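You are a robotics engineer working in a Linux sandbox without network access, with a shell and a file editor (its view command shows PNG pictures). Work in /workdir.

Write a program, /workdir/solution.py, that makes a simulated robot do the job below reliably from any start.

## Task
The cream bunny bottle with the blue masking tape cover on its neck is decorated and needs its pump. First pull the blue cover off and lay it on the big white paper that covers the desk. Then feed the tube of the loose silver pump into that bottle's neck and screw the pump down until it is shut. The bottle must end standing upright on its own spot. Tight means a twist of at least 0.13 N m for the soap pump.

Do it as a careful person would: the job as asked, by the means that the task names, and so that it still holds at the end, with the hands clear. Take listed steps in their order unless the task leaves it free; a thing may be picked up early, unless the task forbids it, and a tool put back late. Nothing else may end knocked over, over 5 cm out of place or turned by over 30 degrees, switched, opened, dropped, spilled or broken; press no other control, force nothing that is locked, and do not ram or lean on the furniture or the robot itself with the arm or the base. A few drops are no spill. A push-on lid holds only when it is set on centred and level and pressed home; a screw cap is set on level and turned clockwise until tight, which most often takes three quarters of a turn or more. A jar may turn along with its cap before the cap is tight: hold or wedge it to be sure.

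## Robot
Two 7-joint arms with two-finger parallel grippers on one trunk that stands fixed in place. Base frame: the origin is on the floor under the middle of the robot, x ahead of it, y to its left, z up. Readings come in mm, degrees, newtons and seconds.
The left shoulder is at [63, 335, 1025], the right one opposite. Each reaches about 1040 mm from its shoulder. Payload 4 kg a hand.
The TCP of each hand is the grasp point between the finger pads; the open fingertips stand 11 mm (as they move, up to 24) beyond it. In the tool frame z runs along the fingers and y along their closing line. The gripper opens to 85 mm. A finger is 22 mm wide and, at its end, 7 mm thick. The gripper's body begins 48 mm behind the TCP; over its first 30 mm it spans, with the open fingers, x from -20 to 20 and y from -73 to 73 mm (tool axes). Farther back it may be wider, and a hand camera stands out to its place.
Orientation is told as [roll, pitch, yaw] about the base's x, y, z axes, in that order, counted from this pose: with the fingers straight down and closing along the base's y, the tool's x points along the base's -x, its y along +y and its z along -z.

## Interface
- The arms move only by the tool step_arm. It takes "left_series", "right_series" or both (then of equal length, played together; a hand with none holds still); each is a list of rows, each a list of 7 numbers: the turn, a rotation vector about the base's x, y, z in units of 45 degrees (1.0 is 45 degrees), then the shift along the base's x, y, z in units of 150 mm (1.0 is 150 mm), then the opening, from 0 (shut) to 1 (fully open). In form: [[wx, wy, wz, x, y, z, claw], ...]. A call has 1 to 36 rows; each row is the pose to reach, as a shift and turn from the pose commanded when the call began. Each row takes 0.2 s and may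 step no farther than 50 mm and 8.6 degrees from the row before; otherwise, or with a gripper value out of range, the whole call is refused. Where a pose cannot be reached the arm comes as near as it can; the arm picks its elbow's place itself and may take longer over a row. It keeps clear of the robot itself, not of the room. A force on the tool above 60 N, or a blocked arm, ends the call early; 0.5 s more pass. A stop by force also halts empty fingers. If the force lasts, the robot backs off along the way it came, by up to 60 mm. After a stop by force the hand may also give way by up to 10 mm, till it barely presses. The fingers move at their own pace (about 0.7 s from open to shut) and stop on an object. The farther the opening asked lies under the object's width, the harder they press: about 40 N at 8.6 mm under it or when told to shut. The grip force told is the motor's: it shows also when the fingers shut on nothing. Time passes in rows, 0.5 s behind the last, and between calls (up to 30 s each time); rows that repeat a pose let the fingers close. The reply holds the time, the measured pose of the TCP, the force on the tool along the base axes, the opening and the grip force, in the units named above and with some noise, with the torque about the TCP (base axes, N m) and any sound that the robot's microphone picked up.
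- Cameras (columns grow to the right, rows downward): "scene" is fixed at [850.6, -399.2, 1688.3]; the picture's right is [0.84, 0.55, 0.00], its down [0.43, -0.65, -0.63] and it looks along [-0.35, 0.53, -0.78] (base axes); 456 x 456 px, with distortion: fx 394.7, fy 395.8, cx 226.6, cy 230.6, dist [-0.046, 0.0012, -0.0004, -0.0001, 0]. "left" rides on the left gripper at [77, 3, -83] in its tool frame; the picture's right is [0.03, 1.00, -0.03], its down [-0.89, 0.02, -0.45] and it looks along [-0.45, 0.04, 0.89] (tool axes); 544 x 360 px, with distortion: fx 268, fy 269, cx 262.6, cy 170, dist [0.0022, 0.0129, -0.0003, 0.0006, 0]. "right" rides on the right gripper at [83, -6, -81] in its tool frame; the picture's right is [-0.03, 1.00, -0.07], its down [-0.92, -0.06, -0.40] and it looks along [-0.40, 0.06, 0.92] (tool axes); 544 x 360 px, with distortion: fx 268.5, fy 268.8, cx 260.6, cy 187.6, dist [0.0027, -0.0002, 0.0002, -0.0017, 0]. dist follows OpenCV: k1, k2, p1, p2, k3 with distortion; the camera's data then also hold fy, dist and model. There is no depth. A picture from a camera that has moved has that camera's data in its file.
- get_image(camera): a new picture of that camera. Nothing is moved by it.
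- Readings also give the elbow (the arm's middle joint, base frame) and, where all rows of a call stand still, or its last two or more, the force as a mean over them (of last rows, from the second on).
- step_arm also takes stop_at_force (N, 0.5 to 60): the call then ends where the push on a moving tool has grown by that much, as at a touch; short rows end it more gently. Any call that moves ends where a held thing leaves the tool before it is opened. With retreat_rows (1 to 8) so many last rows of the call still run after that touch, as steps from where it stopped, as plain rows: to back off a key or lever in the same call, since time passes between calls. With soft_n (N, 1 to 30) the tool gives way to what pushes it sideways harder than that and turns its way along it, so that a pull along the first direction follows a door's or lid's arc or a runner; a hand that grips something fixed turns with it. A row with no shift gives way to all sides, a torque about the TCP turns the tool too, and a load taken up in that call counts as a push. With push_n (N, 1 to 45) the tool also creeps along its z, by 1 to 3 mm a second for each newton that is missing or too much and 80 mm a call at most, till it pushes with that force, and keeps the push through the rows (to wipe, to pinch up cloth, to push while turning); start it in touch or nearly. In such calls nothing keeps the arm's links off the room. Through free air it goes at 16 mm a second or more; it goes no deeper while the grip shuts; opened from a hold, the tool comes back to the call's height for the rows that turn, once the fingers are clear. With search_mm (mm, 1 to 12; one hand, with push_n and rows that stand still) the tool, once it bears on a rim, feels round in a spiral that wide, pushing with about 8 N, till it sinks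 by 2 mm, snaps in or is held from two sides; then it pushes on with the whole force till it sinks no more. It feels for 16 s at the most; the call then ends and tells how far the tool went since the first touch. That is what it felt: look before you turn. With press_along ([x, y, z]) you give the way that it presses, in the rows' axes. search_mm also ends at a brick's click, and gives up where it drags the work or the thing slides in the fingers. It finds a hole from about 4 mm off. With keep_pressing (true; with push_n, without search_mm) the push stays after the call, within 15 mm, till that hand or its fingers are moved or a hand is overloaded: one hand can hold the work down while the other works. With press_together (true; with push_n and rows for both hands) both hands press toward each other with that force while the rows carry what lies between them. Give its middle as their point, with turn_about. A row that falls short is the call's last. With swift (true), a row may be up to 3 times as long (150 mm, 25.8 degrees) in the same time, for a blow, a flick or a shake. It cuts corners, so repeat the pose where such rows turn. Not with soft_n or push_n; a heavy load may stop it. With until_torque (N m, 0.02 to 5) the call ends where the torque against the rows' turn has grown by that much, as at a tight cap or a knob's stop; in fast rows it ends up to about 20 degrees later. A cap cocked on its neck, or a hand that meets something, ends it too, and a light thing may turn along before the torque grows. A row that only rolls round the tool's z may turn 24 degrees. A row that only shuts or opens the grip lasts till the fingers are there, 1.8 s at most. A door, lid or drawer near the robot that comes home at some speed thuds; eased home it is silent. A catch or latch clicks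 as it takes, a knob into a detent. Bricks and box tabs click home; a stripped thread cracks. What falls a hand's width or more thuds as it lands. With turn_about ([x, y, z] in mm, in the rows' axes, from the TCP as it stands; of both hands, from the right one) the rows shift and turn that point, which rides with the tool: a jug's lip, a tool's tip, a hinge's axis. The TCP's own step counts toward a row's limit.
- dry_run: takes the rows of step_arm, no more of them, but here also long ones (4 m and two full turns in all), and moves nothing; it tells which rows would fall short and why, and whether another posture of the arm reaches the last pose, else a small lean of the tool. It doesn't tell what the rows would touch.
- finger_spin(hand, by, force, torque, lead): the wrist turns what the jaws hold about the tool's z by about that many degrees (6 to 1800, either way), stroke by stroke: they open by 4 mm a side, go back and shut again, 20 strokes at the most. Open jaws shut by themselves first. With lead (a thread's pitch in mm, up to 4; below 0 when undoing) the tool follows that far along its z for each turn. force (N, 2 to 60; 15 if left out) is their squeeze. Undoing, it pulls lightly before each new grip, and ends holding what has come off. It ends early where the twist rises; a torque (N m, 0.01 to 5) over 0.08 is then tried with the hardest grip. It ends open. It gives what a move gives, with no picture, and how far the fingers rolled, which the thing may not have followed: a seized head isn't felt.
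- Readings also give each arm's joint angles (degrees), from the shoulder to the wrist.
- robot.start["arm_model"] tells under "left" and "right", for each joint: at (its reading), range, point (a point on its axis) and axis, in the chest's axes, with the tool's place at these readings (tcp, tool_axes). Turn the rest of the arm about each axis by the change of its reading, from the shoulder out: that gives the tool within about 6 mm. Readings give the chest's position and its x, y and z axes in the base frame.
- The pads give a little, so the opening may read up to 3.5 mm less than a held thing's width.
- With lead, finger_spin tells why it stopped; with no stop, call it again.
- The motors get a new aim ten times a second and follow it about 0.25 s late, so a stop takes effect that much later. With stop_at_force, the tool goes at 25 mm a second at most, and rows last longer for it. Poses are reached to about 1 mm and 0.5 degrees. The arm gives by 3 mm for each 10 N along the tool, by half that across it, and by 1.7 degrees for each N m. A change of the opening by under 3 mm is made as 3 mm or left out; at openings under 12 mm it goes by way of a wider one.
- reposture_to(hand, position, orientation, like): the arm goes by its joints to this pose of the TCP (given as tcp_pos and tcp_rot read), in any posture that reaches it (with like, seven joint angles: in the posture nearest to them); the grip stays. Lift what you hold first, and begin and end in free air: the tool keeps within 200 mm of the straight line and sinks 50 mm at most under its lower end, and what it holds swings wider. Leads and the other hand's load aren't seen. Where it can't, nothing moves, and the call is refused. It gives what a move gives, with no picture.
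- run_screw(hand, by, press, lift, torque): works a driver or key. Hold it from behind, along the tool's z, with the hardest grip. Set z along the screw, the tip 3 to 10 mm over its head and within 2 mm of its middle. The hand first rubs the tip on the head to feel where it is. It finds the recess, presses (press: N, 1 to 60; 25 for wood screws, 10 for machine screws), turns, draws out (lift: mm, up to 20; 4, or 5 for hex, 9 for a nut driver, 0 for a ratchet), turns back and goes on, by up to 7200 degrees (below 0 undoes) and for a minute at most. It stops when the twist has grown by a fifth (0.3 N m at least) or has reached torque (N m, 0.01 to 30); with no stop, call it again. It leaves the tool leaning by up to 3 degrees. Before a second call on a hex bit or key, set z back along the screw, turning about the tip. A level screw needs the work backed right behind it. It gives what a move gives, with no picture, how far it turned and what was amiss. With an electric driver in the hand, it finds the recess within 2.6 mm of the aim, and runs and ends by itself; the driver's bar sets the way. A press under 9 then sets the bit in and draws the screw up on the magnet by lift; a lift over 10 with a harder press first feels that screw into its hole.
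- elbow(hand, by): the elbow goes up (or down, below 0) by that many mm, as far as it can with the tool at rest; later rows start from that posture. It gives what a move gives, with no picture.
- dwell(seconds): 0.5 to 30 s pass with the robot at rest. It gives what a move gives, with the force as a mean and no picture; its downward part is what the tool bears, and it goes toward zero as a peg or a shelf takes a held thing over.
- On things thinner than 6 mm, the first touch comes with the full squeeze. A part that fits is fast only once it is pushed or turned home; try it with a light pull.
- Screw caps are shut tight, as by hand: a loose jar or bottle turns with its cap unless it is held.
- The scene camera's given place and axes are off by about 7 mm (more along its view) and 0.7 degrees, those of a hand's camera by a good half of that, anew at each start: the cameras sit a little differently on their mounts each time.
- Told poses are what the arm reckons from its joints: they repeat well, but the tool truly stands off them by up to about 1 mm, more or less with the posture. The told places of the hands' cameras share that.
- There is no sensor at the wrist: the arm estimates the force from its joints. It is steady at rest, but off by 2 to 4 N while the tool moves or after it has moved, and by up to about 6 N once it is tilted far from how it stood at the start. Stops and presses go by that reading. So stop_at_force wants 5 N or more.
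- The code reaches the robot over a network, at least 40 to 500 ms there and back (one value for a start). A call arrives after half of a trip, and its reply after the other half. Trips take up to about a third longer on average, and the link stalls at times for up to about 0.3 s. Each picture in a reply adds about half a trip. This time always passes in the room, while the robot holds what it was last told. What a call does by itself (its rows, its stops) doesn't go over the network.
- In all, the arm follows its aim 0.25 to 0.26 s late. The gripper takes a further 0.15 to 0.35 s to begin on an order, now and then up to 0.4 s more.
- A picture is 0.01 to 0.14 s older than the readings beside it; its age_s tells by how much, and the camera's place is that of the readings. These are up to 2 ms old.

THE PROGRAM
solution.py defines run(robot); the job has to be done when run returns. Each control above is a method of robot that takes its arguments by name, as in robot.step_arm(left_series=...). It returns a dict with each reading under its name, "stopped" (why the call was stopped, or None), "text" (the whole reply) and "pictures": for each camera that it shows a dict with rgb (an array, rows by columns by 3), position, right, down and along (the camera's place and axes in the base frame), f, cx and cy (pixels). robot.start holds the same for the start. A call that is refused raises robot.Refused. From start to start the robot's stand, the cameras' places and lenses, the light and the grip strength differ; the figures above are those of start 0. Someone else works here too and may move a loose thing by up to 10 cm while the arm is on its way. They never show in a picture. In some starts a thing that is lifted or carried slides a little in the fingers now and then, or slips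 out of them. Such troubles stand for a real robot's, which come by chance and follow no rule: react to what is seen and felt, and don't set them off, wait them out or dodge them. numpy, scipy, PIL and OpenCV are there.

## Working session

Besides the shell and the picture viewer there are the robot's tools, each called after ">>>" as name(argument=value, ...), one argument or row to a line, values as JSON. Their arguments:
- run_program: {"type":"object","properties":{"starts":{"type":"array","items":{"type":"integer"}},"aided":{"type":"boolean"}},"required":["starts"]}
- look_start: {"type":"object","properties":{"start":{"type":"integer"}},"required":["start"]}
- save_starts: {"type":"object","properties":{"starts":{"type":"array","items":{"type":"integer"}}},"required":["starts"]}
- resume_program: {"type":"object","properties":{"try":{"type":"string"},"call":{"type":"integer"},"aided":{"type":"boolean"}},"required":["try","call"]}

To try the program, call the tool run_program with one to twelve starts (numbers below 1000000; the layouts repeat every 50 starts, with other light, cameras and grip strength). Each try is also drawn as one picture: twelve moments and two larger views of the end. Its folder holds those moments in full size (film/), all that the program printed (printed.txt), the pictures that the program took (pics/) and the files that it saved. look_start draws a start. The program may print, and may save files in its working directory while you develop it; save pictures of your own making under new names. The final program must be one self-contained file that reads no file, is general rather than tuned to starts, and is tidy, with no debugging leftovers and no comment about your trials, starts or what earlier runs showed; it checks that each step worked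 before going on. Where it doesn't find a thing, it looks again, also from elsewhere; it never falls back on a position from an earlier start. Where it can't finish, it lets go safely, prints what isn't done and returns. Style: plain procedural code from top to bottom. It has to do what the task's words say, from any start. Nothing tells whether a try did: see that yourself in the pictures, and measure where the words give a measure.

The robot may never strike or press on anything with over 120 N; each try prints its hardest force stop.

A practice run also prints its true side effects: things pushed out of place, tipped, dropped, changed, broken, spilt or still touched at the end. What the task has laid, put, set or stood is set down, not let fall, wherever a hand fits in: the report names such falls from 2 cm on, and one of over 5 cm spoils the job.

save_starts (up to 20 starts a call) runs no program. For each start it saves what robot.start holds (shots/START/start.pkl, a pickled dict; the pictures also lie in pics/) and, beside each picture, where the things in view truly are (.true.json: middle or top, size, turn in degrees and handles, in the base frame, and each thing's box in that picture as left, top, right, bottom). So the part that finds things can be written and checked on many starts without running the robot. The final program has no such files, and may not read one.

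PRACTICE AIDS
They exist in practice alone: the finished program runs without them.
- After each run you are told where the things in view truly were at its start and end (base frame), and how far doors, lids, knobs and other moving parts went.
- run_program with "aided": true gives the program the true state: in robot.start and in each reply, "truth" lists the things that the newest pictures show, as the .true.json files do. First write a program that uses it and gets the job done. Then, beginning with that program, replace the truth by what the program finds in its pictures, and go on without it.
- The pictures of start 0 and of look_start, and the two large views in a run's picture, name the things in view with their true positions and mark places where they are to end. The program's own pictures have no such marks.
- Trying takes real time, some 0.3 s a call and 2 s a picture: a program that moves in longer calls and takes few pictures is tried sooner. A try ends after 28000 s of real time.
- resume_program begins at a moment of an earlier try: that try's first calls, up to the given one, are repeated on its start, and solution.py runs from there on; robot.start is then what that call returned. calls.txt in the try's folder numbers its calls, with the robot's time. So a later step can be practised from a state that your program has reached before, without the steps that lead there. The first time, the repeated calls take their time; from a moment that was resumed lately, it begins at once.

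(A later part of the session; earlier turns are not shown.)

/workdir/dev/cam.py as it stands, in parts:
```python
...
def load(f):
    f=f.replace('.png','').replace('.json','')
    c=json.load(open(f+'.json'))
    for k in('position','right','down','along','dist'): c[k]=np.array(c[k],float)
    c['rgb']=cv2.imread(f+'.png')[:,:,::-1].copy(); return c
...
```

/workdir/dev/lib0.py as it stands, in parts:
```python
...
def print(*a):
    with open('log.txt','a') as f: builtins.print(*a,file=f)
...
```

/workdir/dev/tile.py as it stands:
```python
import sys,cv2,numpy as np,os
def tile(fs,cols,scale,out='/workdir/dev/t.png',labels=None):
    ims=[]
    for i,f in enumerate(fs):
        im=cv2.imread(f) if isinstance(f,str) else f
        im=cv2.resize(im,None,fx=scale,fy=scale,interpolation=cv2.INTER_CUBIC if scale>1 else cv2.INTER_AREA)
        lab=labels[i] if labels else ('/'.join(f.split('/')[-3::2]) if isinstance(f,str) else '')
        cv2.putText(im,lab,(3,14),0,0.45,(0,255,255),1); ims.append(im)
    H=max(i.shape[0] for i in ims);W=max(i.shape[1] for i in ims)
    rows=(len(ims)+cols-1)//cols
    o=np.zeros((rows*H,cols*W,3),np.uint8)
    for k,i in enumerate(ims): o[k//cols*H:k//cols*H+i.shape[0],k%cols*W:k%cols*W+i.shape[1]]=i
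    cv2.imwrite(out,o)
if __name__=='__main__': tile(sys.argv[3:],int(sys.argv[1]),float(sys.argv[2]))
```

View /workdir/dev/t.png

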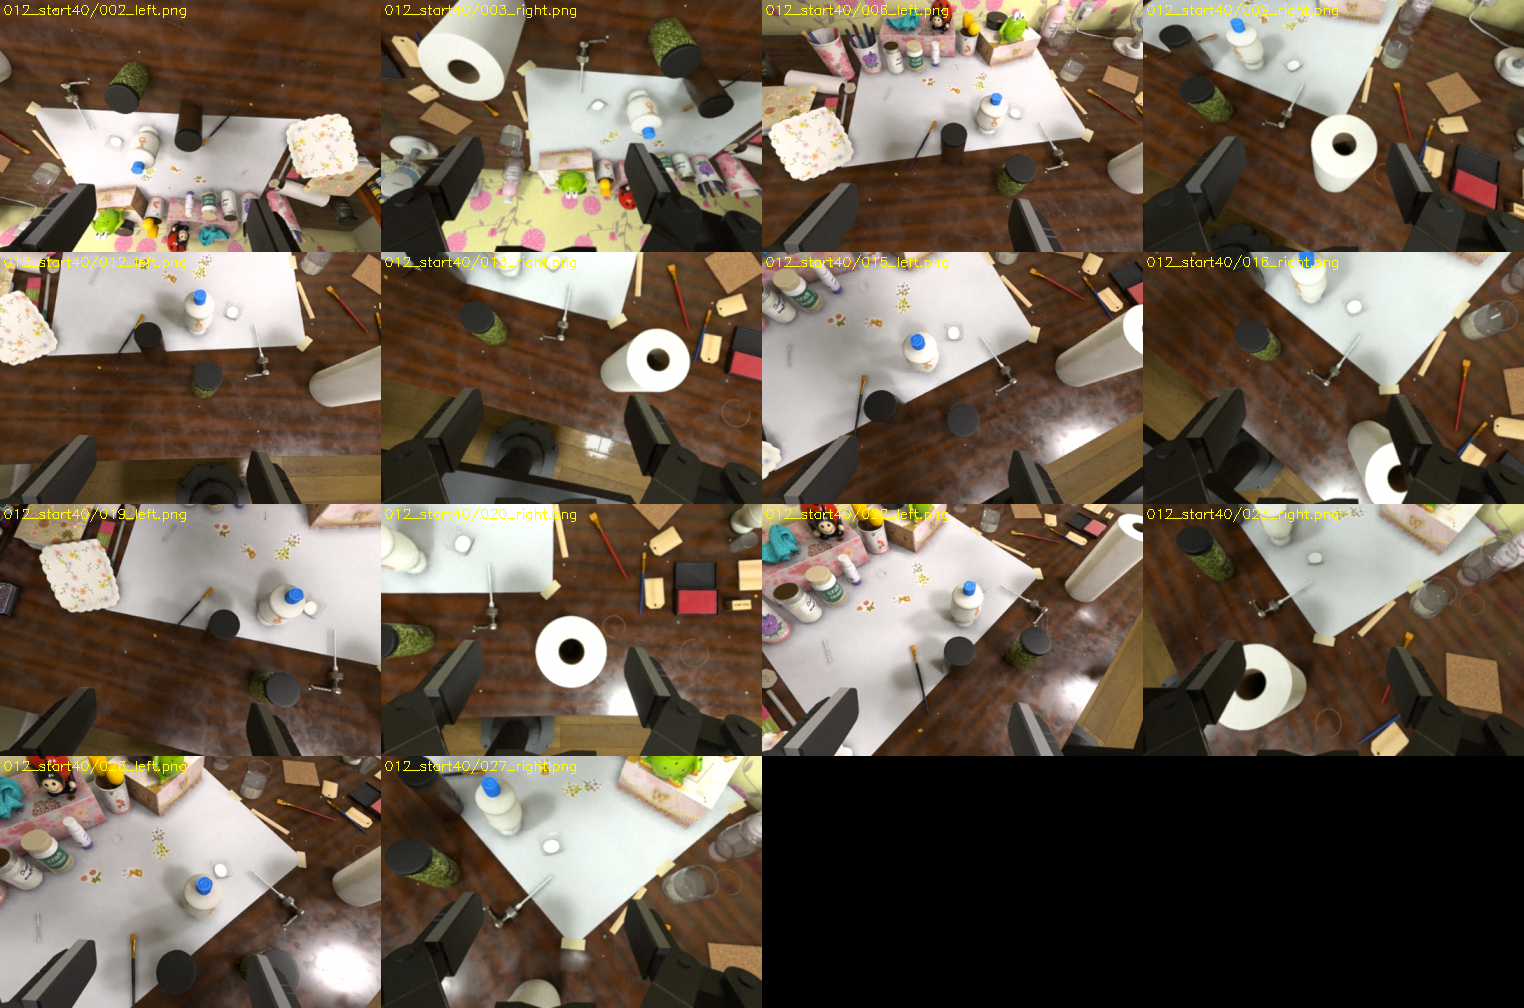

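```bash
cd /workdir/dev; cat > p0_head.py <<'E'
"""Uncover the bunny bottle, lay the cover on the paper and screw the pump in.

The left hand steadies the bottle by its foot; the right hand does the work.
Lengths are in mm and angles in degrees, in the base frame unless said otherwise.
The shapes of the things are given for a bottle 145 mm tall and are scaled to the
size that is measured.
"""
import itertools
import warnings

import cv2
import numpy as np
from scipy import ndimage
from scipy.optimize import least_squares
from scipy.spatial.transform import Rotation

HANDS = ("left", "right")
UP = np.array([0.0, 0.0, 1.0])
FINGERS_DOWN = np.diag([-1.0, 1.0, -1.0])


# ---------------------------------------------------------------- geometry

def unit(v):
    v = np.asarray(v, float)
    return v / np.maximum(np.linalg.norm(v, axis=-1, keepdims=True), 1e-9)


def turn(vector):
    return Rotation.from_rotvec(vector, degrees=True).as_matrix()


def level(azimuth):
    a = np.radians(azimuth)
    return np.stack([np.cos(a), np.sin(a), 0 * a], -1)


def bearing(v):
    return float(np.degrees(np.arctan2(v[1], v[0])))


def attitude(azimuth, pitch, camera_up=True):
    """Tool axes with the fingers toward azimuth, pitched down, closing level."""
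    z = level(azimuth) * np.cos(np.radians(pitch)) - UP * np.sin(np.radians(pitch))
    y = level(azimuth + (-90 if camera_up else 90))
    return np.column_stack([np.cross(y, z), y, z])
E
cat > p1_cam.py <<'E'


# ---------------------------------------------------------------- pictures

def make_view(camera, picture, tool=None):
    """An undistorted picture, with a mask of what the open fingers leave visible."""
    lens = np.array([[picture["f"], 0, picture["cx"]],
                     [0, picture.get("fy", picture["f"]), picture["cy"]], [0, 0, 1.0]])
    size = picture["rgb"].shape[1::-1]
    distortion = np.array(picture.get("dist", [0] * 5), float)
    maps = cv2.initUndistortRectifyMap(lens, distortion, None, lens, size, cv2.CV_32FC1)
    rgb = cv2.remap(np.asarray(picture["rgb"], np.uint8), *maps, cv2.INTER_CUBIC,
                    borderMode=cv2.BORDER_REPLICATE)
    view = {"camera": camera, "rgb": rgb, "lens": lens,
            "eye": np.array(picture["position"], float),
            "axes": np.column_stack([picture[k] for k in ("right", "down", "along")]),
            "visible": np.ones(rgb.shape[:2], np.uint8)}
    if tool is not None:
        for side, box in itertools.product((-1, 1), (((-13, 13), (40, 58), (-30, 14)),
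                                                     ((-22, 22), (30, 78), (-60, -22)),
                                                     ((-30, 30), (0, 78), (-70, -45)))):
            corners = np.array(list(itertools.product(*box))) * [1, side, 1]
            outline = project(view, corners @ tool[1].T + tool[0]).astype(np.int32)
            cv2.fillConvexPoly(view["visible"], cv2.convexHull(outline), 0)
    return view


def corrected(view, mounts):
    """The view with the error of its camera's mount taken out."""
    error = mounts[view["camera"]]
    return dict(view, eye=view["eye"] + view["axes"] @ error[:3], axes=view["axes"] @ turn(error[3:]))


def project(view, points):
    q = (points - view["eye"]) @ (view["axes"] @ view["lens"].T)
    return q[..., :2] / np.maximum(q[..., 2:], 1.0)


def rays(view, pixels):
    pixels = np.asarray(pixels, float)
    q = np.concatenate([pixels, np.ones_like(pixels[..., :1])], -1)
    return unit(q @ (view["axes"] @ np.linalg.inv(view["lens"])).T)


def meeting_point(eyes, directions):
    across = np.eye(3) - directions[:, :, None] * directions[:, None, :]
    return np.linalg.lstsq(across.sum(0), np.einsum("nij,nj->i", across, eyes), rcond=None)[0]


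def ray_gaps(a, b, pixels_a, pixels_b):
    """How far matched rays of two views miss each other, in pixels."""
    ra, rb, base = rays(a, pixels_a), rays(b, pixels_b), unit(b["eye"] - a["eye"])
    na, nb = np.cross(base, ra), np.cross(base, rb)
    return a["lens"][0, 0] * (na * rb).sum(1) / np.sqrt((na ** 2 + nb ** 2).sum(1) + 1e-6)


def calibrate(views):
    """Mount errors (shift, turn) of the cameras that make matched features agree."""
    sift = cv2.SIFT_create(1200, contrastThreshold=0.015, enable_precise_upscale=True)
    features = [sift.detectAndCompute(cv2.cvtColor(v["rgb"], cv2.COLOR_RGB2GRAY), v["visible"])
                for v in views]
    pairs = []
    for i, j in itertools.combinations(range(len(views)), 2):
        (spots_i, looks_i), (spots_j, looks_j) = features[i], features[j]
        if min(len(spots_i), len(spots_j)) < 8 or np.linalg.norm(views[i]["eye"] - views[j]["eye"]) < 60:
            continue
        good = [m for m, other in cv2.BFMatcher().knnMatch(looks_i, looks_j, 2)
                if m.distance < 0.75 * other.distance and spots_i[m.queryIdx].size < 12]
        if len(good) >= 8:
            a = np.array([spots_i[m.queryIdx].pt for m in good])
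            b = np.array([spots_j[m.trainIdx].pt for m in good])
            keep = np.abs(ray_gaps(views[i], views[j], a, b)) < 8
            pairs.append((i, j, a[keep], b[keep]))
    cameras = HANDS + ("scene",)
    spread = np.outer([1, 1, 2], [2.5, 2.5, 3.5, 0.3, 0.3, 0.3]).ravel()

    def misfit(x):
        mounts = dict(zip(cameras, (x * spread).reshape(3, 6)))
        moved = [corrected(v, mounts) for v in views]
        return np.concatenate([ray_gaps(moved[i], moved[j], a, b) for i, j, a, b in pairs] + [0.2 * x] * 8)

    x = np.zeros(18)
    for tolerance in (2.0, 0.5):
        x = least_squares(misfit, x, loss="cauchy", f_scale=tolerance, max_nfev=15).x
    return dict(zip(cameras, (x * spread).reshape(3, 6)))
E
cat > p2_cover.py <<'E'


# ---------------------------------------------------------------- the blue cover

def blue_blobs(view):
    """Rays to the whole patches of tape blue in a view, with their widths in radians."""
    hsv = cv2.cvtColor(cv2.GaussianBlur(view["rgb"], (0, 0), 0.7), cv2.COLOR_RGB2HSV)
    mask = cv2.inRange(hsv, (96, 105, 45), (116, 255, 255))
    count, labels, boxes, _ = cv2.connectedComponentsWithStats(mask)
    blobs = []
    for k in range(1, count):
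        left, top, width, height, area = boxes[k]
        whole = left > 0 and top > 0 and left + width < mask.shape[1] and top + height < mask.shape[0]
        if whole and area > 40 and area > 0.3 * max(width, height) ** 2:
            bundle = rays(view, np.argwhere(labels == k)[:, ::-1])
            solid = (bundle @ view["axes"][:, 2]) ** 3 / view["lens"][0, 0] ** 2
            blobs.append((unit(solid @ bundle), 2 * np.sqrt(solid.sum() / np.pi)))
    return blobs


def find_cover(views, needed=2):
    """The middle of the blue thing of the cover's size that most views agree on, or None."""
    seen = [(v["eye"], ray, width) for v in views for ray, width in blue_blobs(v)]
    if len(seen) < needed:
        return None
    eyes, directions, widths = (np.array(column) for column in zip(*seen))
    best = np.zeros(len(seen), bool)
    for pair in map(list, itertools.combinations(range(len(seen)), 2)):
        if directions[pair[0]] @ directions[pair[1]] < 0.985:
            offsets = meeting_point(eyes[pair], directions[pair]) - eyes
            ranges = (offsets * directions).sum(1)
            misses = np.linalg.norm(np.cross(offsets, directions), axis=1)
            agree = (misses < 2 + 0.006 * ranges) & (np.abs(widths * ranges - 33) < 8)
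            if agree.sum() > best.sum():
                best = agree
    return meeting_point(eyes[best], directions[best]) if best.sum() >= needed else None
E
cat > off.py <<'E'
import pickle,glob,time,sys,os
for f in sorted(glob.glob('/workdir/dev/p[0-9]_*.py')): exec(compile(open(f).read(),f,'exec'))
from tile import tile
np.set_printoptions(precision=2,suppress=True,linewidth=200)
def survey(d,recal=False):
    raw=pickle.load(open(d+'/views.pkl','rb')); T=raw[-1]['truth']
    V=[make_view(r['cam'],r,r.get('tool')) for r in raw]
    f='/workdir/dev/cache/'+d.split('/')[-1]+'.pkl'
    if recal or not os.path.exists(f): pickle.dump(calibrate(V),open(f,'wb'))
    M=pickle.load(open(f,'rb'))
    return [corrected(v,M) for v in V],T,M,V
E
mkdir -p cache; cat > a4.py <<'E'
from off import *
for d in sorted(glob.glob('../runs/012_*')):
    t=time.time(); V,T,M,V0=survey(d,True); t=time.time()-t
    H=[v for v in V if v['camera']!='scene']
    c=np.array(T['masking tape cover']['centre'])
    print(d[-8:],round(t,1),M['left'],M['right'],'raw',find_cover(V0)-c,'cal',find_cover(H)-c)
E
python3 a4.py
```

```text
2_start0 3.5 [ 2.1  -1.32  2.03  0.04 -0.02 -0.21] [-3.54  0.85  0.16 -0.19  0.1  -0.26] raw [ 1.26 -0.22 -0.91] cal [-1.1  -0.32 -0.15]
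2_start1 4.8 [ 1.02 -3.31  1.48  0.11  0.02 -0.05] [-3.55  0.25 -6.13 -0.    0.41 -0.4 ] raw [ 1.01  0.07 -2.16] cal [0.24 0.35 1.08]
_start10 4.7 [-4.32  3.43 -1.16 -0.05  0.26  0.21] [-1.09  1.29 -3.31 -0.48 -0.27  0.45] raw [ 4.05 -2.45  1.42] cal [ 1.35 -0.25  0.06]
start110 4.6 [ 7.26 -0.3  -2.25 -0.24  0.1   0.01] [-3.37  1.49 -4.98 -0.01 -0.04 -0.02] raw [ 7.69  3.73 -5.44] cal [1.23 0.03 0.82]
_start12 4.6 [ 3.01  5.38  3.42  0.11 -0.3   0.1 ] [-1.57  3.86  1.37 -0.18  0.18  0.09] raw [ 1.18 -0.41  7.16] cal [-0.94 -0.42  0.38]
_start14 5.2 [ 1.77  0.61  0.45 -0.13 -0.   -0.26] [-1.11 -1.26 -1.6  -0.27 -0.34  0.04] raw [ 4.09 -0.8  -3.4 ] cal [ 0.91  0.1  -0.68]
_start24 5.3 [-3.34  0.98 -1.43  0.04 -0.05 -0.31] [ 0.2   0.85 -6.5  -0.06  0.12  0.13] raw [-2.79 -1.62  1.88] cal [-0.8   0.58  1.19]
_start29 4.0 [ 0.37  3.71  2.34 -0.07 -0.03  0.32] [-1.89  0.17 -0.18 -0.04  0.07  0.16] raw [ 2.48 -0.23 -0.83] cal [ 0.62  0.46 -2.5 ]
_start40 4.7 [ 1.88  3.39  7.97 -0.37 -0.08 -0.29] [ 2.06  6.9  -1.31 -0.44  0.12  0.28] raw [ 1.47  0.5  14.38] cal [-0.15 -0.1   2.47]
_start49 4.7 [ 2.23  1.11  0.19 -0.05 -0.18  0.01] [-0.57 -2.24 -6.67 -0.46 -0.32 -0.25] raw [ 4.05 -1.5  -3.81] cal [ 0.58 -0.08 -0.57]
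2_start6 3.5 [ 1.02  2.46  3.46  0.38 -0.22 -0.04] [ -3.46  -1.78 -12.79   0.02  -0.     0.04] raw [ 4.08 -2.96 -6.69] cal [ 1.63  0.16 -0.07]
2_start9 4.0 [ 4.46  3.06  2.58  0.37  0.03 -0.23] [ 2.02  3.95  5.64 -0.1   0.07 -0.15] raw [1.75 4.35 2.1 ] cal [-0.38 -0.33 -0.31]
```

```bash
cd /workdir && ls dev runs | head -100 && cat dev/lib0.py dev/kin.py
```

```text
dev:
a1.py
a2.py
a3.py
a4.py
cache
cam.py
clutter.png
clutter.py
e1.py
e2.py
e3.py
e4.py
e5.py
e6.py
e7.py
kin.py
lib0.py
m0.png
m12.png
m24.png
m36.png
m48.png
mont.py
off.py
p0_head.py
p1_cam.py
p2_cover.py
t.png
tile.py

runs:
002_start1
005_start1
006_start45
007_start45
008_start45
010_start45
011_start45
012_start0
012_start1
012_start10
012_start110
012_start12
012_start14
012_start24
012_start29
012_start40
012_start49
012_start6
012_start9
import numpy as np, cv2, pickle, time
from scipy.spatial.transform import Rotation as Rot
DOWN=np.diag([-1.,1,-1])
S={}
def unit(v):
    v=np.asarray(v,float); return v/np.linalg.norm(v)
def pose(h,r=None):
    r=r or S['r']
    return np.array(r[h+'_tcp_pos'],float),Rot.from_euler('xyz',r[h+'_tcp_rot'],degrees=True).as_matrix()@DOWN
def init(robot):
    S['robot']=robot; S['r']=robot.start; S['T']={}
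    for h in('left','right'):
        S[h]=list(pose(h))+[min(1,robot.start[h+'_finger_gap']/85) if robot.start[h+'_gripper_force']<3 else 0]
    note(robot.start)
def note(r):
    if 'left_tcp_pos' in r: S['r']=r
    t=r.get('truth')
    if t:
        if isinstance(t,dict): t=t.get('things',[])
        for x in t: S['T'][x['name']]=x
    return r
def move(h,p=None,R=None,g=None,step=40,turn=7.5,**kw):
    p0,R0,g0=S[h]
    p=p0 if p is None else np.array(p,float); R=R0 if R is None else R; g=g0 if g is None else g
    w=Rot.from_matrix(R@R0.T).as_rotvec(degrees=True); d=p-p0
    n=int(max(1,np.ceil(np.linalg.norm(d)/step),np.ceil(np.linalg.norm(w)/turn)))
    k=0
    while k<n:
        m=min(36,n-k)
        rows=[[*map(float,w*i/n/45),*map(float,d*i/n/150),float(g)] for i in range(1,m+1)]
        r=note(S['robot'].step_arm(**{h+'_series':rows},**kw)); k+=m
        if r['stopped']:
            print('STOP',r['stopped']); S[h]=list(pose(h))+[g]; return r
    S[h]=[p,R,g]
    e=np.linalg.norm(pose(h)[0]-p)
    if e>3: print('short',h,e,r['text'])
    return r
def frame(z,x):
    z=unit(z); y=unit(np.cross(z,x)); return np.column_stack([np.cross(y,z),y,z])
def aim(az,pitch):
    a,b=np.radians([az,pitch]); d=np.array([np.cos(a),np.sin(a),0])
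    return d*np.cos(b)-np.array([0,0,1])*np.sin(b)
def pic(c):
    r=note(S['robot'].get_image(camera=c)); return r['pictures'][c]
def show(h,tag=''):
    r=S['r']; print(tag,h,r['t'],r[h+'_tcp_pos'],r[h+'_tcp_rot'],'F',r[h+'_force'],'M',r[h+'_wrist_torque'],'gap',r[h+'_finger_gap'],r[h+'_gripper_force'],'q',r[h+'_joint angles'])
import builtins
def print(*a):
    with open('log.txt','a') as f: builtins.print(*a,file=f)
def tr(*ns):
    for n in ns:
        t=S['T'].get({'b':'soap dispenser bottle','c':'masking tape cover','p':'soap pump','l':'soap pump plunger'}[n])
        if t: print('   ',n,*[t.get(k) for k in('centre','yaw','tilt','now','axis') if k in t])
UP=np.array([0,0,1.])
def swing(h,c,deg,dz=0,g=None,per=6,**kw):
    p0,R0,g0=S[h]; g=g0 if g is None else g
    n=int(np.ceil(abs(deg)/per)); rows=[]
    for i in range(1,n+1):
        Q=Rot.from_euler('z',deg*i/n,degrees=True).as_matrix(); p=c+Q@(p0-c)+UP*dz*i/n
        rows.append([0,0,deg*i/n/45,*map(float,(p-p0)/150),g])
    r=note(S['robot'].step_arm(**{h+'_series':rows+[rows[-1]]*3},**kw))
    S[h]=[p,Q@R0,g]
    if r['stopped']: print('STOP',r['stopped']); S[h]=list(pose(h))+[g]
    for l in r['text'].split('\n'):
        if not l.startswith(('t:','left_','right_','chest','right joints allow')): print('   !',l)
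    return r
def forward(h,q):
    m=S['model'][h]; q=np.atleast_2d(q); n=len(q)
    R=np.tile(np.eye(3),(n,1,1)); t=np.tile(S['chest'],(n,1)); pts=[];axs=[]
    for j in range(7):
        a=unit(m['axis'][j]); c=np.array(m['point'][j])
        pts.append(R@c+t); axs.append(R@a)
        R=R@Rot.from_rotvec(np.radians(q[:,j]-m['at'][j])[:,None]*a).as_matrix()
        t=pts[-1]-R@c
    return R@np.array(m['tcp'])+t,R@np.array(m['tool_axes']).T,np.stack(pts,1),np.stack(axs,1)
def inverse(h,p,R,q,n=25):
    q=np.array(np.atleast_2d(q),float)
    for i in range(n):
        P,Q,pts,axs=forward(h,q)
        e=np.hstack([(p-P)/300,Rot.from_matrix(R@Q.transpose(0,2,1)).as_rotvec()])
        J=np.concatenate([np.cross(axs,P[:,None]-pts)/300,axs],2)
        d=(J@np.linalg.solve(J.transpose(0,2,1)@J+1e-3*np.eye(6),e[...,None]))[...,0]
        q+=np.degrees(d/np.maximum(1,np.abs(d).max(1,keepdims=True)/.4))
    return q,np.linalg.norm(e,axis=1)<.005
def postures(h,p,R):
    rng=np.random.default_rng(0)
    q=rng.uniform([-60,20,-60,30,-180,-100,-180],[60,80,60,110,180,100,180],(80,7))
    q,ok=inverse(h,p,R,q,40); q=(q+180)%360-180
    lim=np.array(S['model'][h]['range']); mar=np.minimum(q-lim[:,0],lim[:,1]-q).min(1)
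    ok&=(mar>3)&(q[:,1]>0)
    return q[ok],mar[ok],forward(h,q)[2][ok]
def repost(h,p,R,pref=None):
    q,mar,pts=postures(h,p,R)
    cost=-np.minimum(mar,30)*3-pts[:,3,2]+.1*np.abs(q-S['r'][h+'_joint angles']).sum(1)
    if pref: cost=cost+pref(q)
    q=q[np.argmin(cost)]
    r=note(S['robot'].reposture_to(hand=h,position=[float(x) for x in p],orientation=[float(x) for x in Rot.from_matrix(R@DOWN).as_euler('xyz',degrees=True)],like=[float(x) for x in q]))
    S[h][:2]=[np.array(p,float),R]; print('repost',q.round(),r[h+'_joint angles'],r['stopped'],r['t'])
```

```bash
cd /workdir && cat dev/p0_head.py dev/p1_cam.py dev/p2_cover.py dev/off.py dev/e7.py dev/tile.py
```

```text
"""Uncover the bunny bottle, lay the cover on the paper and screw the pump in.

The left hand steadies the bottle by its foot; the right hand does the work.
Lengths are in mm and angles in degrees, in the base frame unless said otherwise.
The shapes of the things are given for a bottle 145 mm tall and are scaled to the
size that is measured.
"""
import itertools
import warnings

import cv2
import numpy as np
from scipy import ndimage
from scipy.optimize import least_squares
from scipy.spatial.transform import Rotation

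HANDS = ("left", "right")
UP = np.array([0.0, 0.0, 1.0])
FINGERS_DOWN = np.diag([-1.0, 1.0, -1.0])


# ---------------------------------------------------------------- geometry

def unit(v):
    v = np.asarray(v, float)
    return v / np.maximum(np.linalg.norm(v, axis=-1, keepdims=True), 1e-9)


def turn(vector):
    return Rotation.from_rotvec(vector, degrees=True).as_matrix()


def level(azimuth):
    a = np.radians(azimuth)
    return np.stack([np.cos(a), np.sin(a), 0 * a], -1)


def bearing(v):
    return float(np.degrees(np.arctan2(v[1], v[0])))


def attitude(azimuth, pitch, camera_up=True):
    """Tool axes with the fingers toward azimuth, pitched down, closing level."""
    z = level(azimuth) * np.cos(np.radians(pitch)) - UP * np.sin(np.radians(pitch))
    y = level(azimuth + (-90 if camera_up else 90))
    return np.column_stack([np.cross(y, z), y, z])


# ---------------------------------------------------------------- pictures

def make_view(camera, picture, tool=None):
    """An undistorted picture, with a mask of what the open fingers leave visible."""
    lens = np.array([[picture["f"], 0, picture["cx"]],
                     [0, picture.get("fy", picture["f"]), picture["cy"]], [0, 0, 1.0]])
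    size = picture["rgb"].shape[1::-1]
    distortion = np.array(picture.get("dist", [0] * 5), float)
    maps = cv2.initUndistortRectifyMap(lens, distortion, None, lens, size, cv2.CV_32FC1)
    rgb = cv2.remap(np.asarray(picture["rgb"], np.uint8), *maps, cv2.INTER_CUBIC,
                    borderMode=cv2.BORDER_REPLICATE)
    view = {"camera": camera, "rgb": rgb, "lens": lens,
            "eye": np.array(picture["position"], float),
            "axes": np.column_stack([picture[k] for k in ("right", "down", "along")]),
            "visible": np.ones(rgb.shape[:2], np.uint8)}
    if tool is not None:
        for side, box in itertools.product((-1, 1), (((-13, 13), (40, 58), (-30, 14)),
                                                     ((-22, 22), (30, 78), (-60, -22)),
                                                     ((-30, 30), (0, 78), (-70, -45)))):
            corners = np.array(list(itertools.product(*box))) * [1, side, 1]
            outline = project(view, corners @ tool[1].T + tool[0]).astype(np.int32)
            cv2.fillConvexPoly(view["visible"], cv2.convexHull(outline), 0)
    return view


def corrected(view, mounts):
    """The view with the error of its camera's mount taken out."""
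    error = mounts[view["camera"]]
    return dict(view, eye=view["eye"] + view["axes"] @ error[:3], axes=view["axes"] @ turn(error[3:]))


def project(view, points):
    q = (points - view["eye"]) @ (view["axes"] @ view["lens"].T)
    return q[..., :2] / np.maximum(q[..., 2:], 1.0)


def rays(view, pixels):
    pixels = np.asarray(pixels, float)
    q = np.concatenate([pixels, np.ones_like(pixels[..., :1])], -1)
    return unit(q @ (view["axes"] @ np.linalg.inv(view["lens"])).T)


def meeting_point(eyes, directions):
    across = np.eye(3) - directions[:, :, None] * directions[:, None, :]
    return np.linalg.lstsq(across.sum(0), np.einsum("nij,nj->i", across, eyes), rcond=None)[0]


def ray_gaps(a, b, pixels_a, pixels_b):
    """How far matched rays of two views miss each other, in pixels."""
    ra, rb, base = rays(a, pixels_a), rays(b, pixels_b), unit(b["eye"] - a["eye"])
    na, nb = np.cross(base, ra), np.cross(base, rb)
    return a["lens"][0, 0] * (na * rb).sum(1) / np.sqrt((na ** 2 + nb ** 2).sum(1) + 1e-6)


def calibrate(views):
    """Mount errors (shift, turn) of the cameras that make matched features agree."""
    sift = cv2.SIFT_create(1200, contrastThreshold=0.015, enable_precise_upscale=True)
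    features = [sift.detectAndCompute(cv2.cvtColor(v["rgb"], cv2.COLOR_RGB2GRAY), v["visible"])
                for v in views]
    pairs = []
    for i, j in itertools.combinations(range(len(views)), 2):
        (spots_i, looks_i), (spots_j, looks_j) = features[i], features[j]
        if min(len(spots_i), len(spots_j)) < 8 or np.linalg.norm(views[i]["eye"] - views[j]["eye"]) < 60:
            continue
        good = [m for m, other in cv2.BFMatcher().knnMatch(looks_i, looks_j, 2)
                if m.distance < 0.75 * other.distance and spots_i[m.queryIdx].size < 12]
        if len(good) >= 8:
            a = np.array([spots_i[m.queryIdx].pt for m in good])
            b = np.array([spots_j[m.trainIdx].pt for m in good])
            keep = np.abs(ray_gaps(views[i], views[j], a, b)) < 8
            pairs.append((i, j, a[keep], b[keep]))
    cameras = HANDS + ("scene",)
    spread = np.outer([1, 1, 2], [2.5, 2.5, 3.5, 0.3, 0.3, 0.3]).ravel()

    def misfit(x):
        mounts = dict(zip(cameras, (x * spread).reshape(3, 6)))
        moved = [corrected(v, mounts) for v in views]
        return np.concatenate([ray_gaps(moved[i], moved[j], a, b) for i, j, a, b in pairs] + [0.2 * x] * 8)

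    x = np.zeros(18)
    for tolerance in (2.0, 0.5):
        x = least_squares(misfit, x, loss="cauchy", f_scale=tolerance, max_nfev=15).x
    return dict(zip(cameras, (x * spread).reshape(3, 6)))


# ---------------------------------------------------------------- the blue cover

def blue_blobs(view):
    """Rays to the whole patches of tape blue in a view, with their widths in radians."""
    hsv = cv2.cvtColor(cv2.GaussianBlur(view["rgb"], (0, 0), 0.7), cv2.COLOR_RGB2HSV)
    mask = cv2.inRange(hsv, (96, 105, 45), (116, 255, 255))
    count, labels, boxes, _ = cv2.connectedComponentsWithStats(mask)
    blobs = []
    for k in range(1, count):
        left, top, width, height, area = boxes[k]
        whole = left > 0 and top > 0 and left + width < mask.shape[1] and top + height < mask.shape[0]
        if whole and area > 40 and area > 0.3 * max(width, height) ** 2:
            bundle = rays(view, np.argwhere(labels == k)[:, ::-1])
            solid = (bundle @ view["axes"][:, 2]) ** 3 / view["lens"][0, 0] ** 2
            blobs.append((unit(solid @ bundle), 2 * np.sqrt(solid.sum() / np.pi)))
    return blobs


def find_cover(views, needed=2):
    """The middle of the blue thing of the cover's size that most views agree on, or None."""
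    seen = [(v["eye"], ray, width) for v in views for ray, width in blue_blobs(v)]
    if len(seen) < needed:
        return None
    eyes, directions, widths = (np.array(column) for column in zip(*seen))
    best = np.zeros(len(seen), bool)
    for pair in map(list, itertools.combinations(range(len(seen)), 2)):
        if directions[pair[0]] @ directions[pair[1]] < 0.985:
            offsets = meeting_point(eyes[pair], directions[pair]) - eyes
            ranges = (offsets * directions).sum(1)
            misses = np.linalg.norm(np.cross(offsets, directions), axis=1)
            agree = (misses < 2 + 0.006 * ranges) & (np.abs(widths * ranges - 33) < 8)
            if agree.sum() > best.sum():
                best = agree
    return meeting_point(eyes[best], directions[best]) if best.sum() >= needed else None
import pickle,glob,time,sys,os
for f in sorted(glob.glob('/workdir/dev/p[0-9]_*.py')): exec(compile(open(f).read(),f,'exec'))
from tile import tile
np.set_printoptions(precision=2,suppress=True,linewidth=200)
def survey(d,recal=False):
    raw=pickle.load(open(d+'/views.pkl','rb')); T=raw[-1]['truth']
    V=[make_view(r['cam'],r,r.get('tool')) for r in raw]
    f='/workdir/dev/cache/'+d.split('/')[-1]+'.pkl'
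    if recal or not os.path.exists(f): pickle.dump(calibrate(V),open(f,'wb'))
    M=pickle.load(open(f,'rb'))
    return [corrected(v,M) for v in V],T,M,V
def both(L,Rr):
    rows={};n=1;dd={}
    for h,(p,R) in (('left',L),('right',Rr)):
        p0,R0=pose(h); w=Rot.from_matrix(R@R0.T).as_rotvec(degrees=True); d=p-p0; dd[h]=(w,d)
        n=int(max(n,np.ceil(np.linalg.norm(d)/45),np.ceil(np.linalg.norm(w)/8))); S[h][:2]=[p,R]
    r=note(S['robot'].step_arm(**{h+'_series':[[*map(float,w*i/n/45),*map(float,d*i/n/150),1] for i in range(1,n+1)] for h,(w,d) in dd.items()}))
    for l in r['text'].split('\n'):
        if not l.startswith(('t:','left_','right_','chest','right joints allow','left joints allow')): print('   !',l)
def run(robot):
    init(robot); S['model']=robot.start['arm_model']; S['chest']=np.array(robot.start['chest position'])
    T=S['T']; b=np.array(T['soap dispenser bottle']['centre']); z0,z1=T['soap dispenser bottle']['foot_top_z']
    views=[]
    def snap(h):
        v=pic(h); v['cam']=h; v['truth']=dict(T)
        if h!='scene': v['tool']=pose(h); show(h)
        views.append(v)
    home={h:pose(h) for h in('left','right')}
    both((np.array([450,230,1230.]),frame(aim(-5,70),-UP)),(np.array([450,-170,1230.]),frame(aim(0,70),-UP)))
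    snap('left');snap('right')
    for h,y,az in(('left',290,-15),('right',-310,20)):
        try: repost(h,[450,y,1250],frame(aim(az,35),UP),lambda q:np.abs(q[:,4])*.5+np.abs(q[:,6])*.5)
        except robot.Refused as e: builtins.print(e); return
        snap(h)
    snap('scene')
    for dx,dy,hh,az,pt in [(-350,150,480,10,55),(-220,130,460,35,55),(-230,290,450,-5,58),(-150,380,420,60,40),(-90,220,400,45,45)]:
        ps=[]
        for sg in(1,-1):
            R=frame(aim(-sg*az,pt),UP); p=np.array([b[0]+dx,b[1]-80+sg*dy,z0+hh])
            w=p-R[:,2]*310-[60,sg*330,1025]; p=p-unit(w)*max(0,np.linalg.norm(w)-705); ps.append((p,R))
        both(*ps); snap('left');snap('right')
    pickle.dump(views,open('views.pkl','wb'))
    both((np.array([300,250,1230.]),frame(aim(0,85),UP)),(np.array([300,-250,1230.]),frame(aim(0,85),UP)))
import sys,cv2,numpy as np,os
def tile(fs,cols,scale,out='/workdir/dev/t.png',labels=None):
    ims=[]
    for i,f in enumerate(fs):
        im=cv2.imread(f) if isinstance(f,str) else f
        im=cv2.resize(im,None,fx=scale,fy=scale,interpolation=cv2.INTER_CUBIC if scale>1 else cv2.INTER_AREA)
        lab=labels[i] if labels else ('/'.join(f.split('/')[-3::2]) if isinstance(f,str) else '')
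        cv2.putText(im,lab,(3,14),0,0.45,(0,255,255),1); ims.append(im)
    H=max(i.shape[0] for i in ims);W=max(i.shape[1] for i in ims)
    rows=(len(ims)+cols-1)//cols
    o=np.zeros((rows*H,cols*W,3),np.uint8)
    for k,i in enumerate(ims): o[k//cols*H:k//cols*H+i.shape[0],k%cols*W:k%cols*W+i.shape[1]]=i
    cv2.imwrite(out,o)
if __name__=='__main__': tile(sys.argv[3:],int(sys.argv[1]),float(sys.argv[2]))
```

```bash
cd /workdir && cat > dev/a5.py <<'E'
from off import *
V,T,M,_=survey('/workdir/runs/012_start'+sys.argv[1])
tile([v['rgb'][:,:,::-1].copy() for v in V],4,0.9)
for k,t in T.items(): print(k,{a:b for a,b in t.items() if a not in('name','box')})
E
cd dev && python3 a5.py 0
```

```text
soap dispenser bottle {'centre': [841.0, 101.0, 892.0], 'size': [92.0, 92.0, 160.0], 'yaw': -87.0, 'tilt': 0, 'foot_top_z': [812.0, 972.0]}
glitter jar lid {'centre': [617.0, 125.0, 936.0], 'size': [76.0, 76.0, 15.0], 'yaw': -86.0, 'tilt': 0, 'foot_top_z': [928.0, 943.0]}
glitter jar {'centre': [617.0, 125.0, 876.0], 'size': [77.0, 77.0, 128.0], 'yaw': -86.0, 'tilt': 0, 'foot_top_z': [812.0, 940.0]}
masking tape cover {'centre': [841.0, 101.0, 966.0], 'size': [35.0, 35.0, 22.0], 'yaw': -87.0, 'tilt': 0, 'foot_top_z': [954.0, 977.0]}
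soap pump plunger {'centre': [676.0, -115.0, 827.0], 'handles': [[670.0, -126.0, 830.0]], 'moves': 'slides', 'axis': [0.99, 0.14, -0.02], 'now': -0.0, 'shut_open': [0.0, 13.0]}
flat paintbrush {'centre': [740.0, 269.0, 816.0], 'size': [203.0, 13.0, 8.0], 'yaw': -48.0, 'tilt': 1, 'foot_top_z': [810.0, 821.0]}
kitchen roll {'centre': [1024.0, 269.0, 935.0], 'size': [120.0, 120.0, 246.0], 'yaw': -151.0, 'tilt': 0, 'foot_top_z': [812.0, 1058.0]}
soap pump {'centre': [774.0, -111.0, 828.0], 'size': [35.0, 35.0, 150.0], 'yaw': -87.0, 'tilt': 89, 'foot_top_z': [805.0, 851.0]}
```

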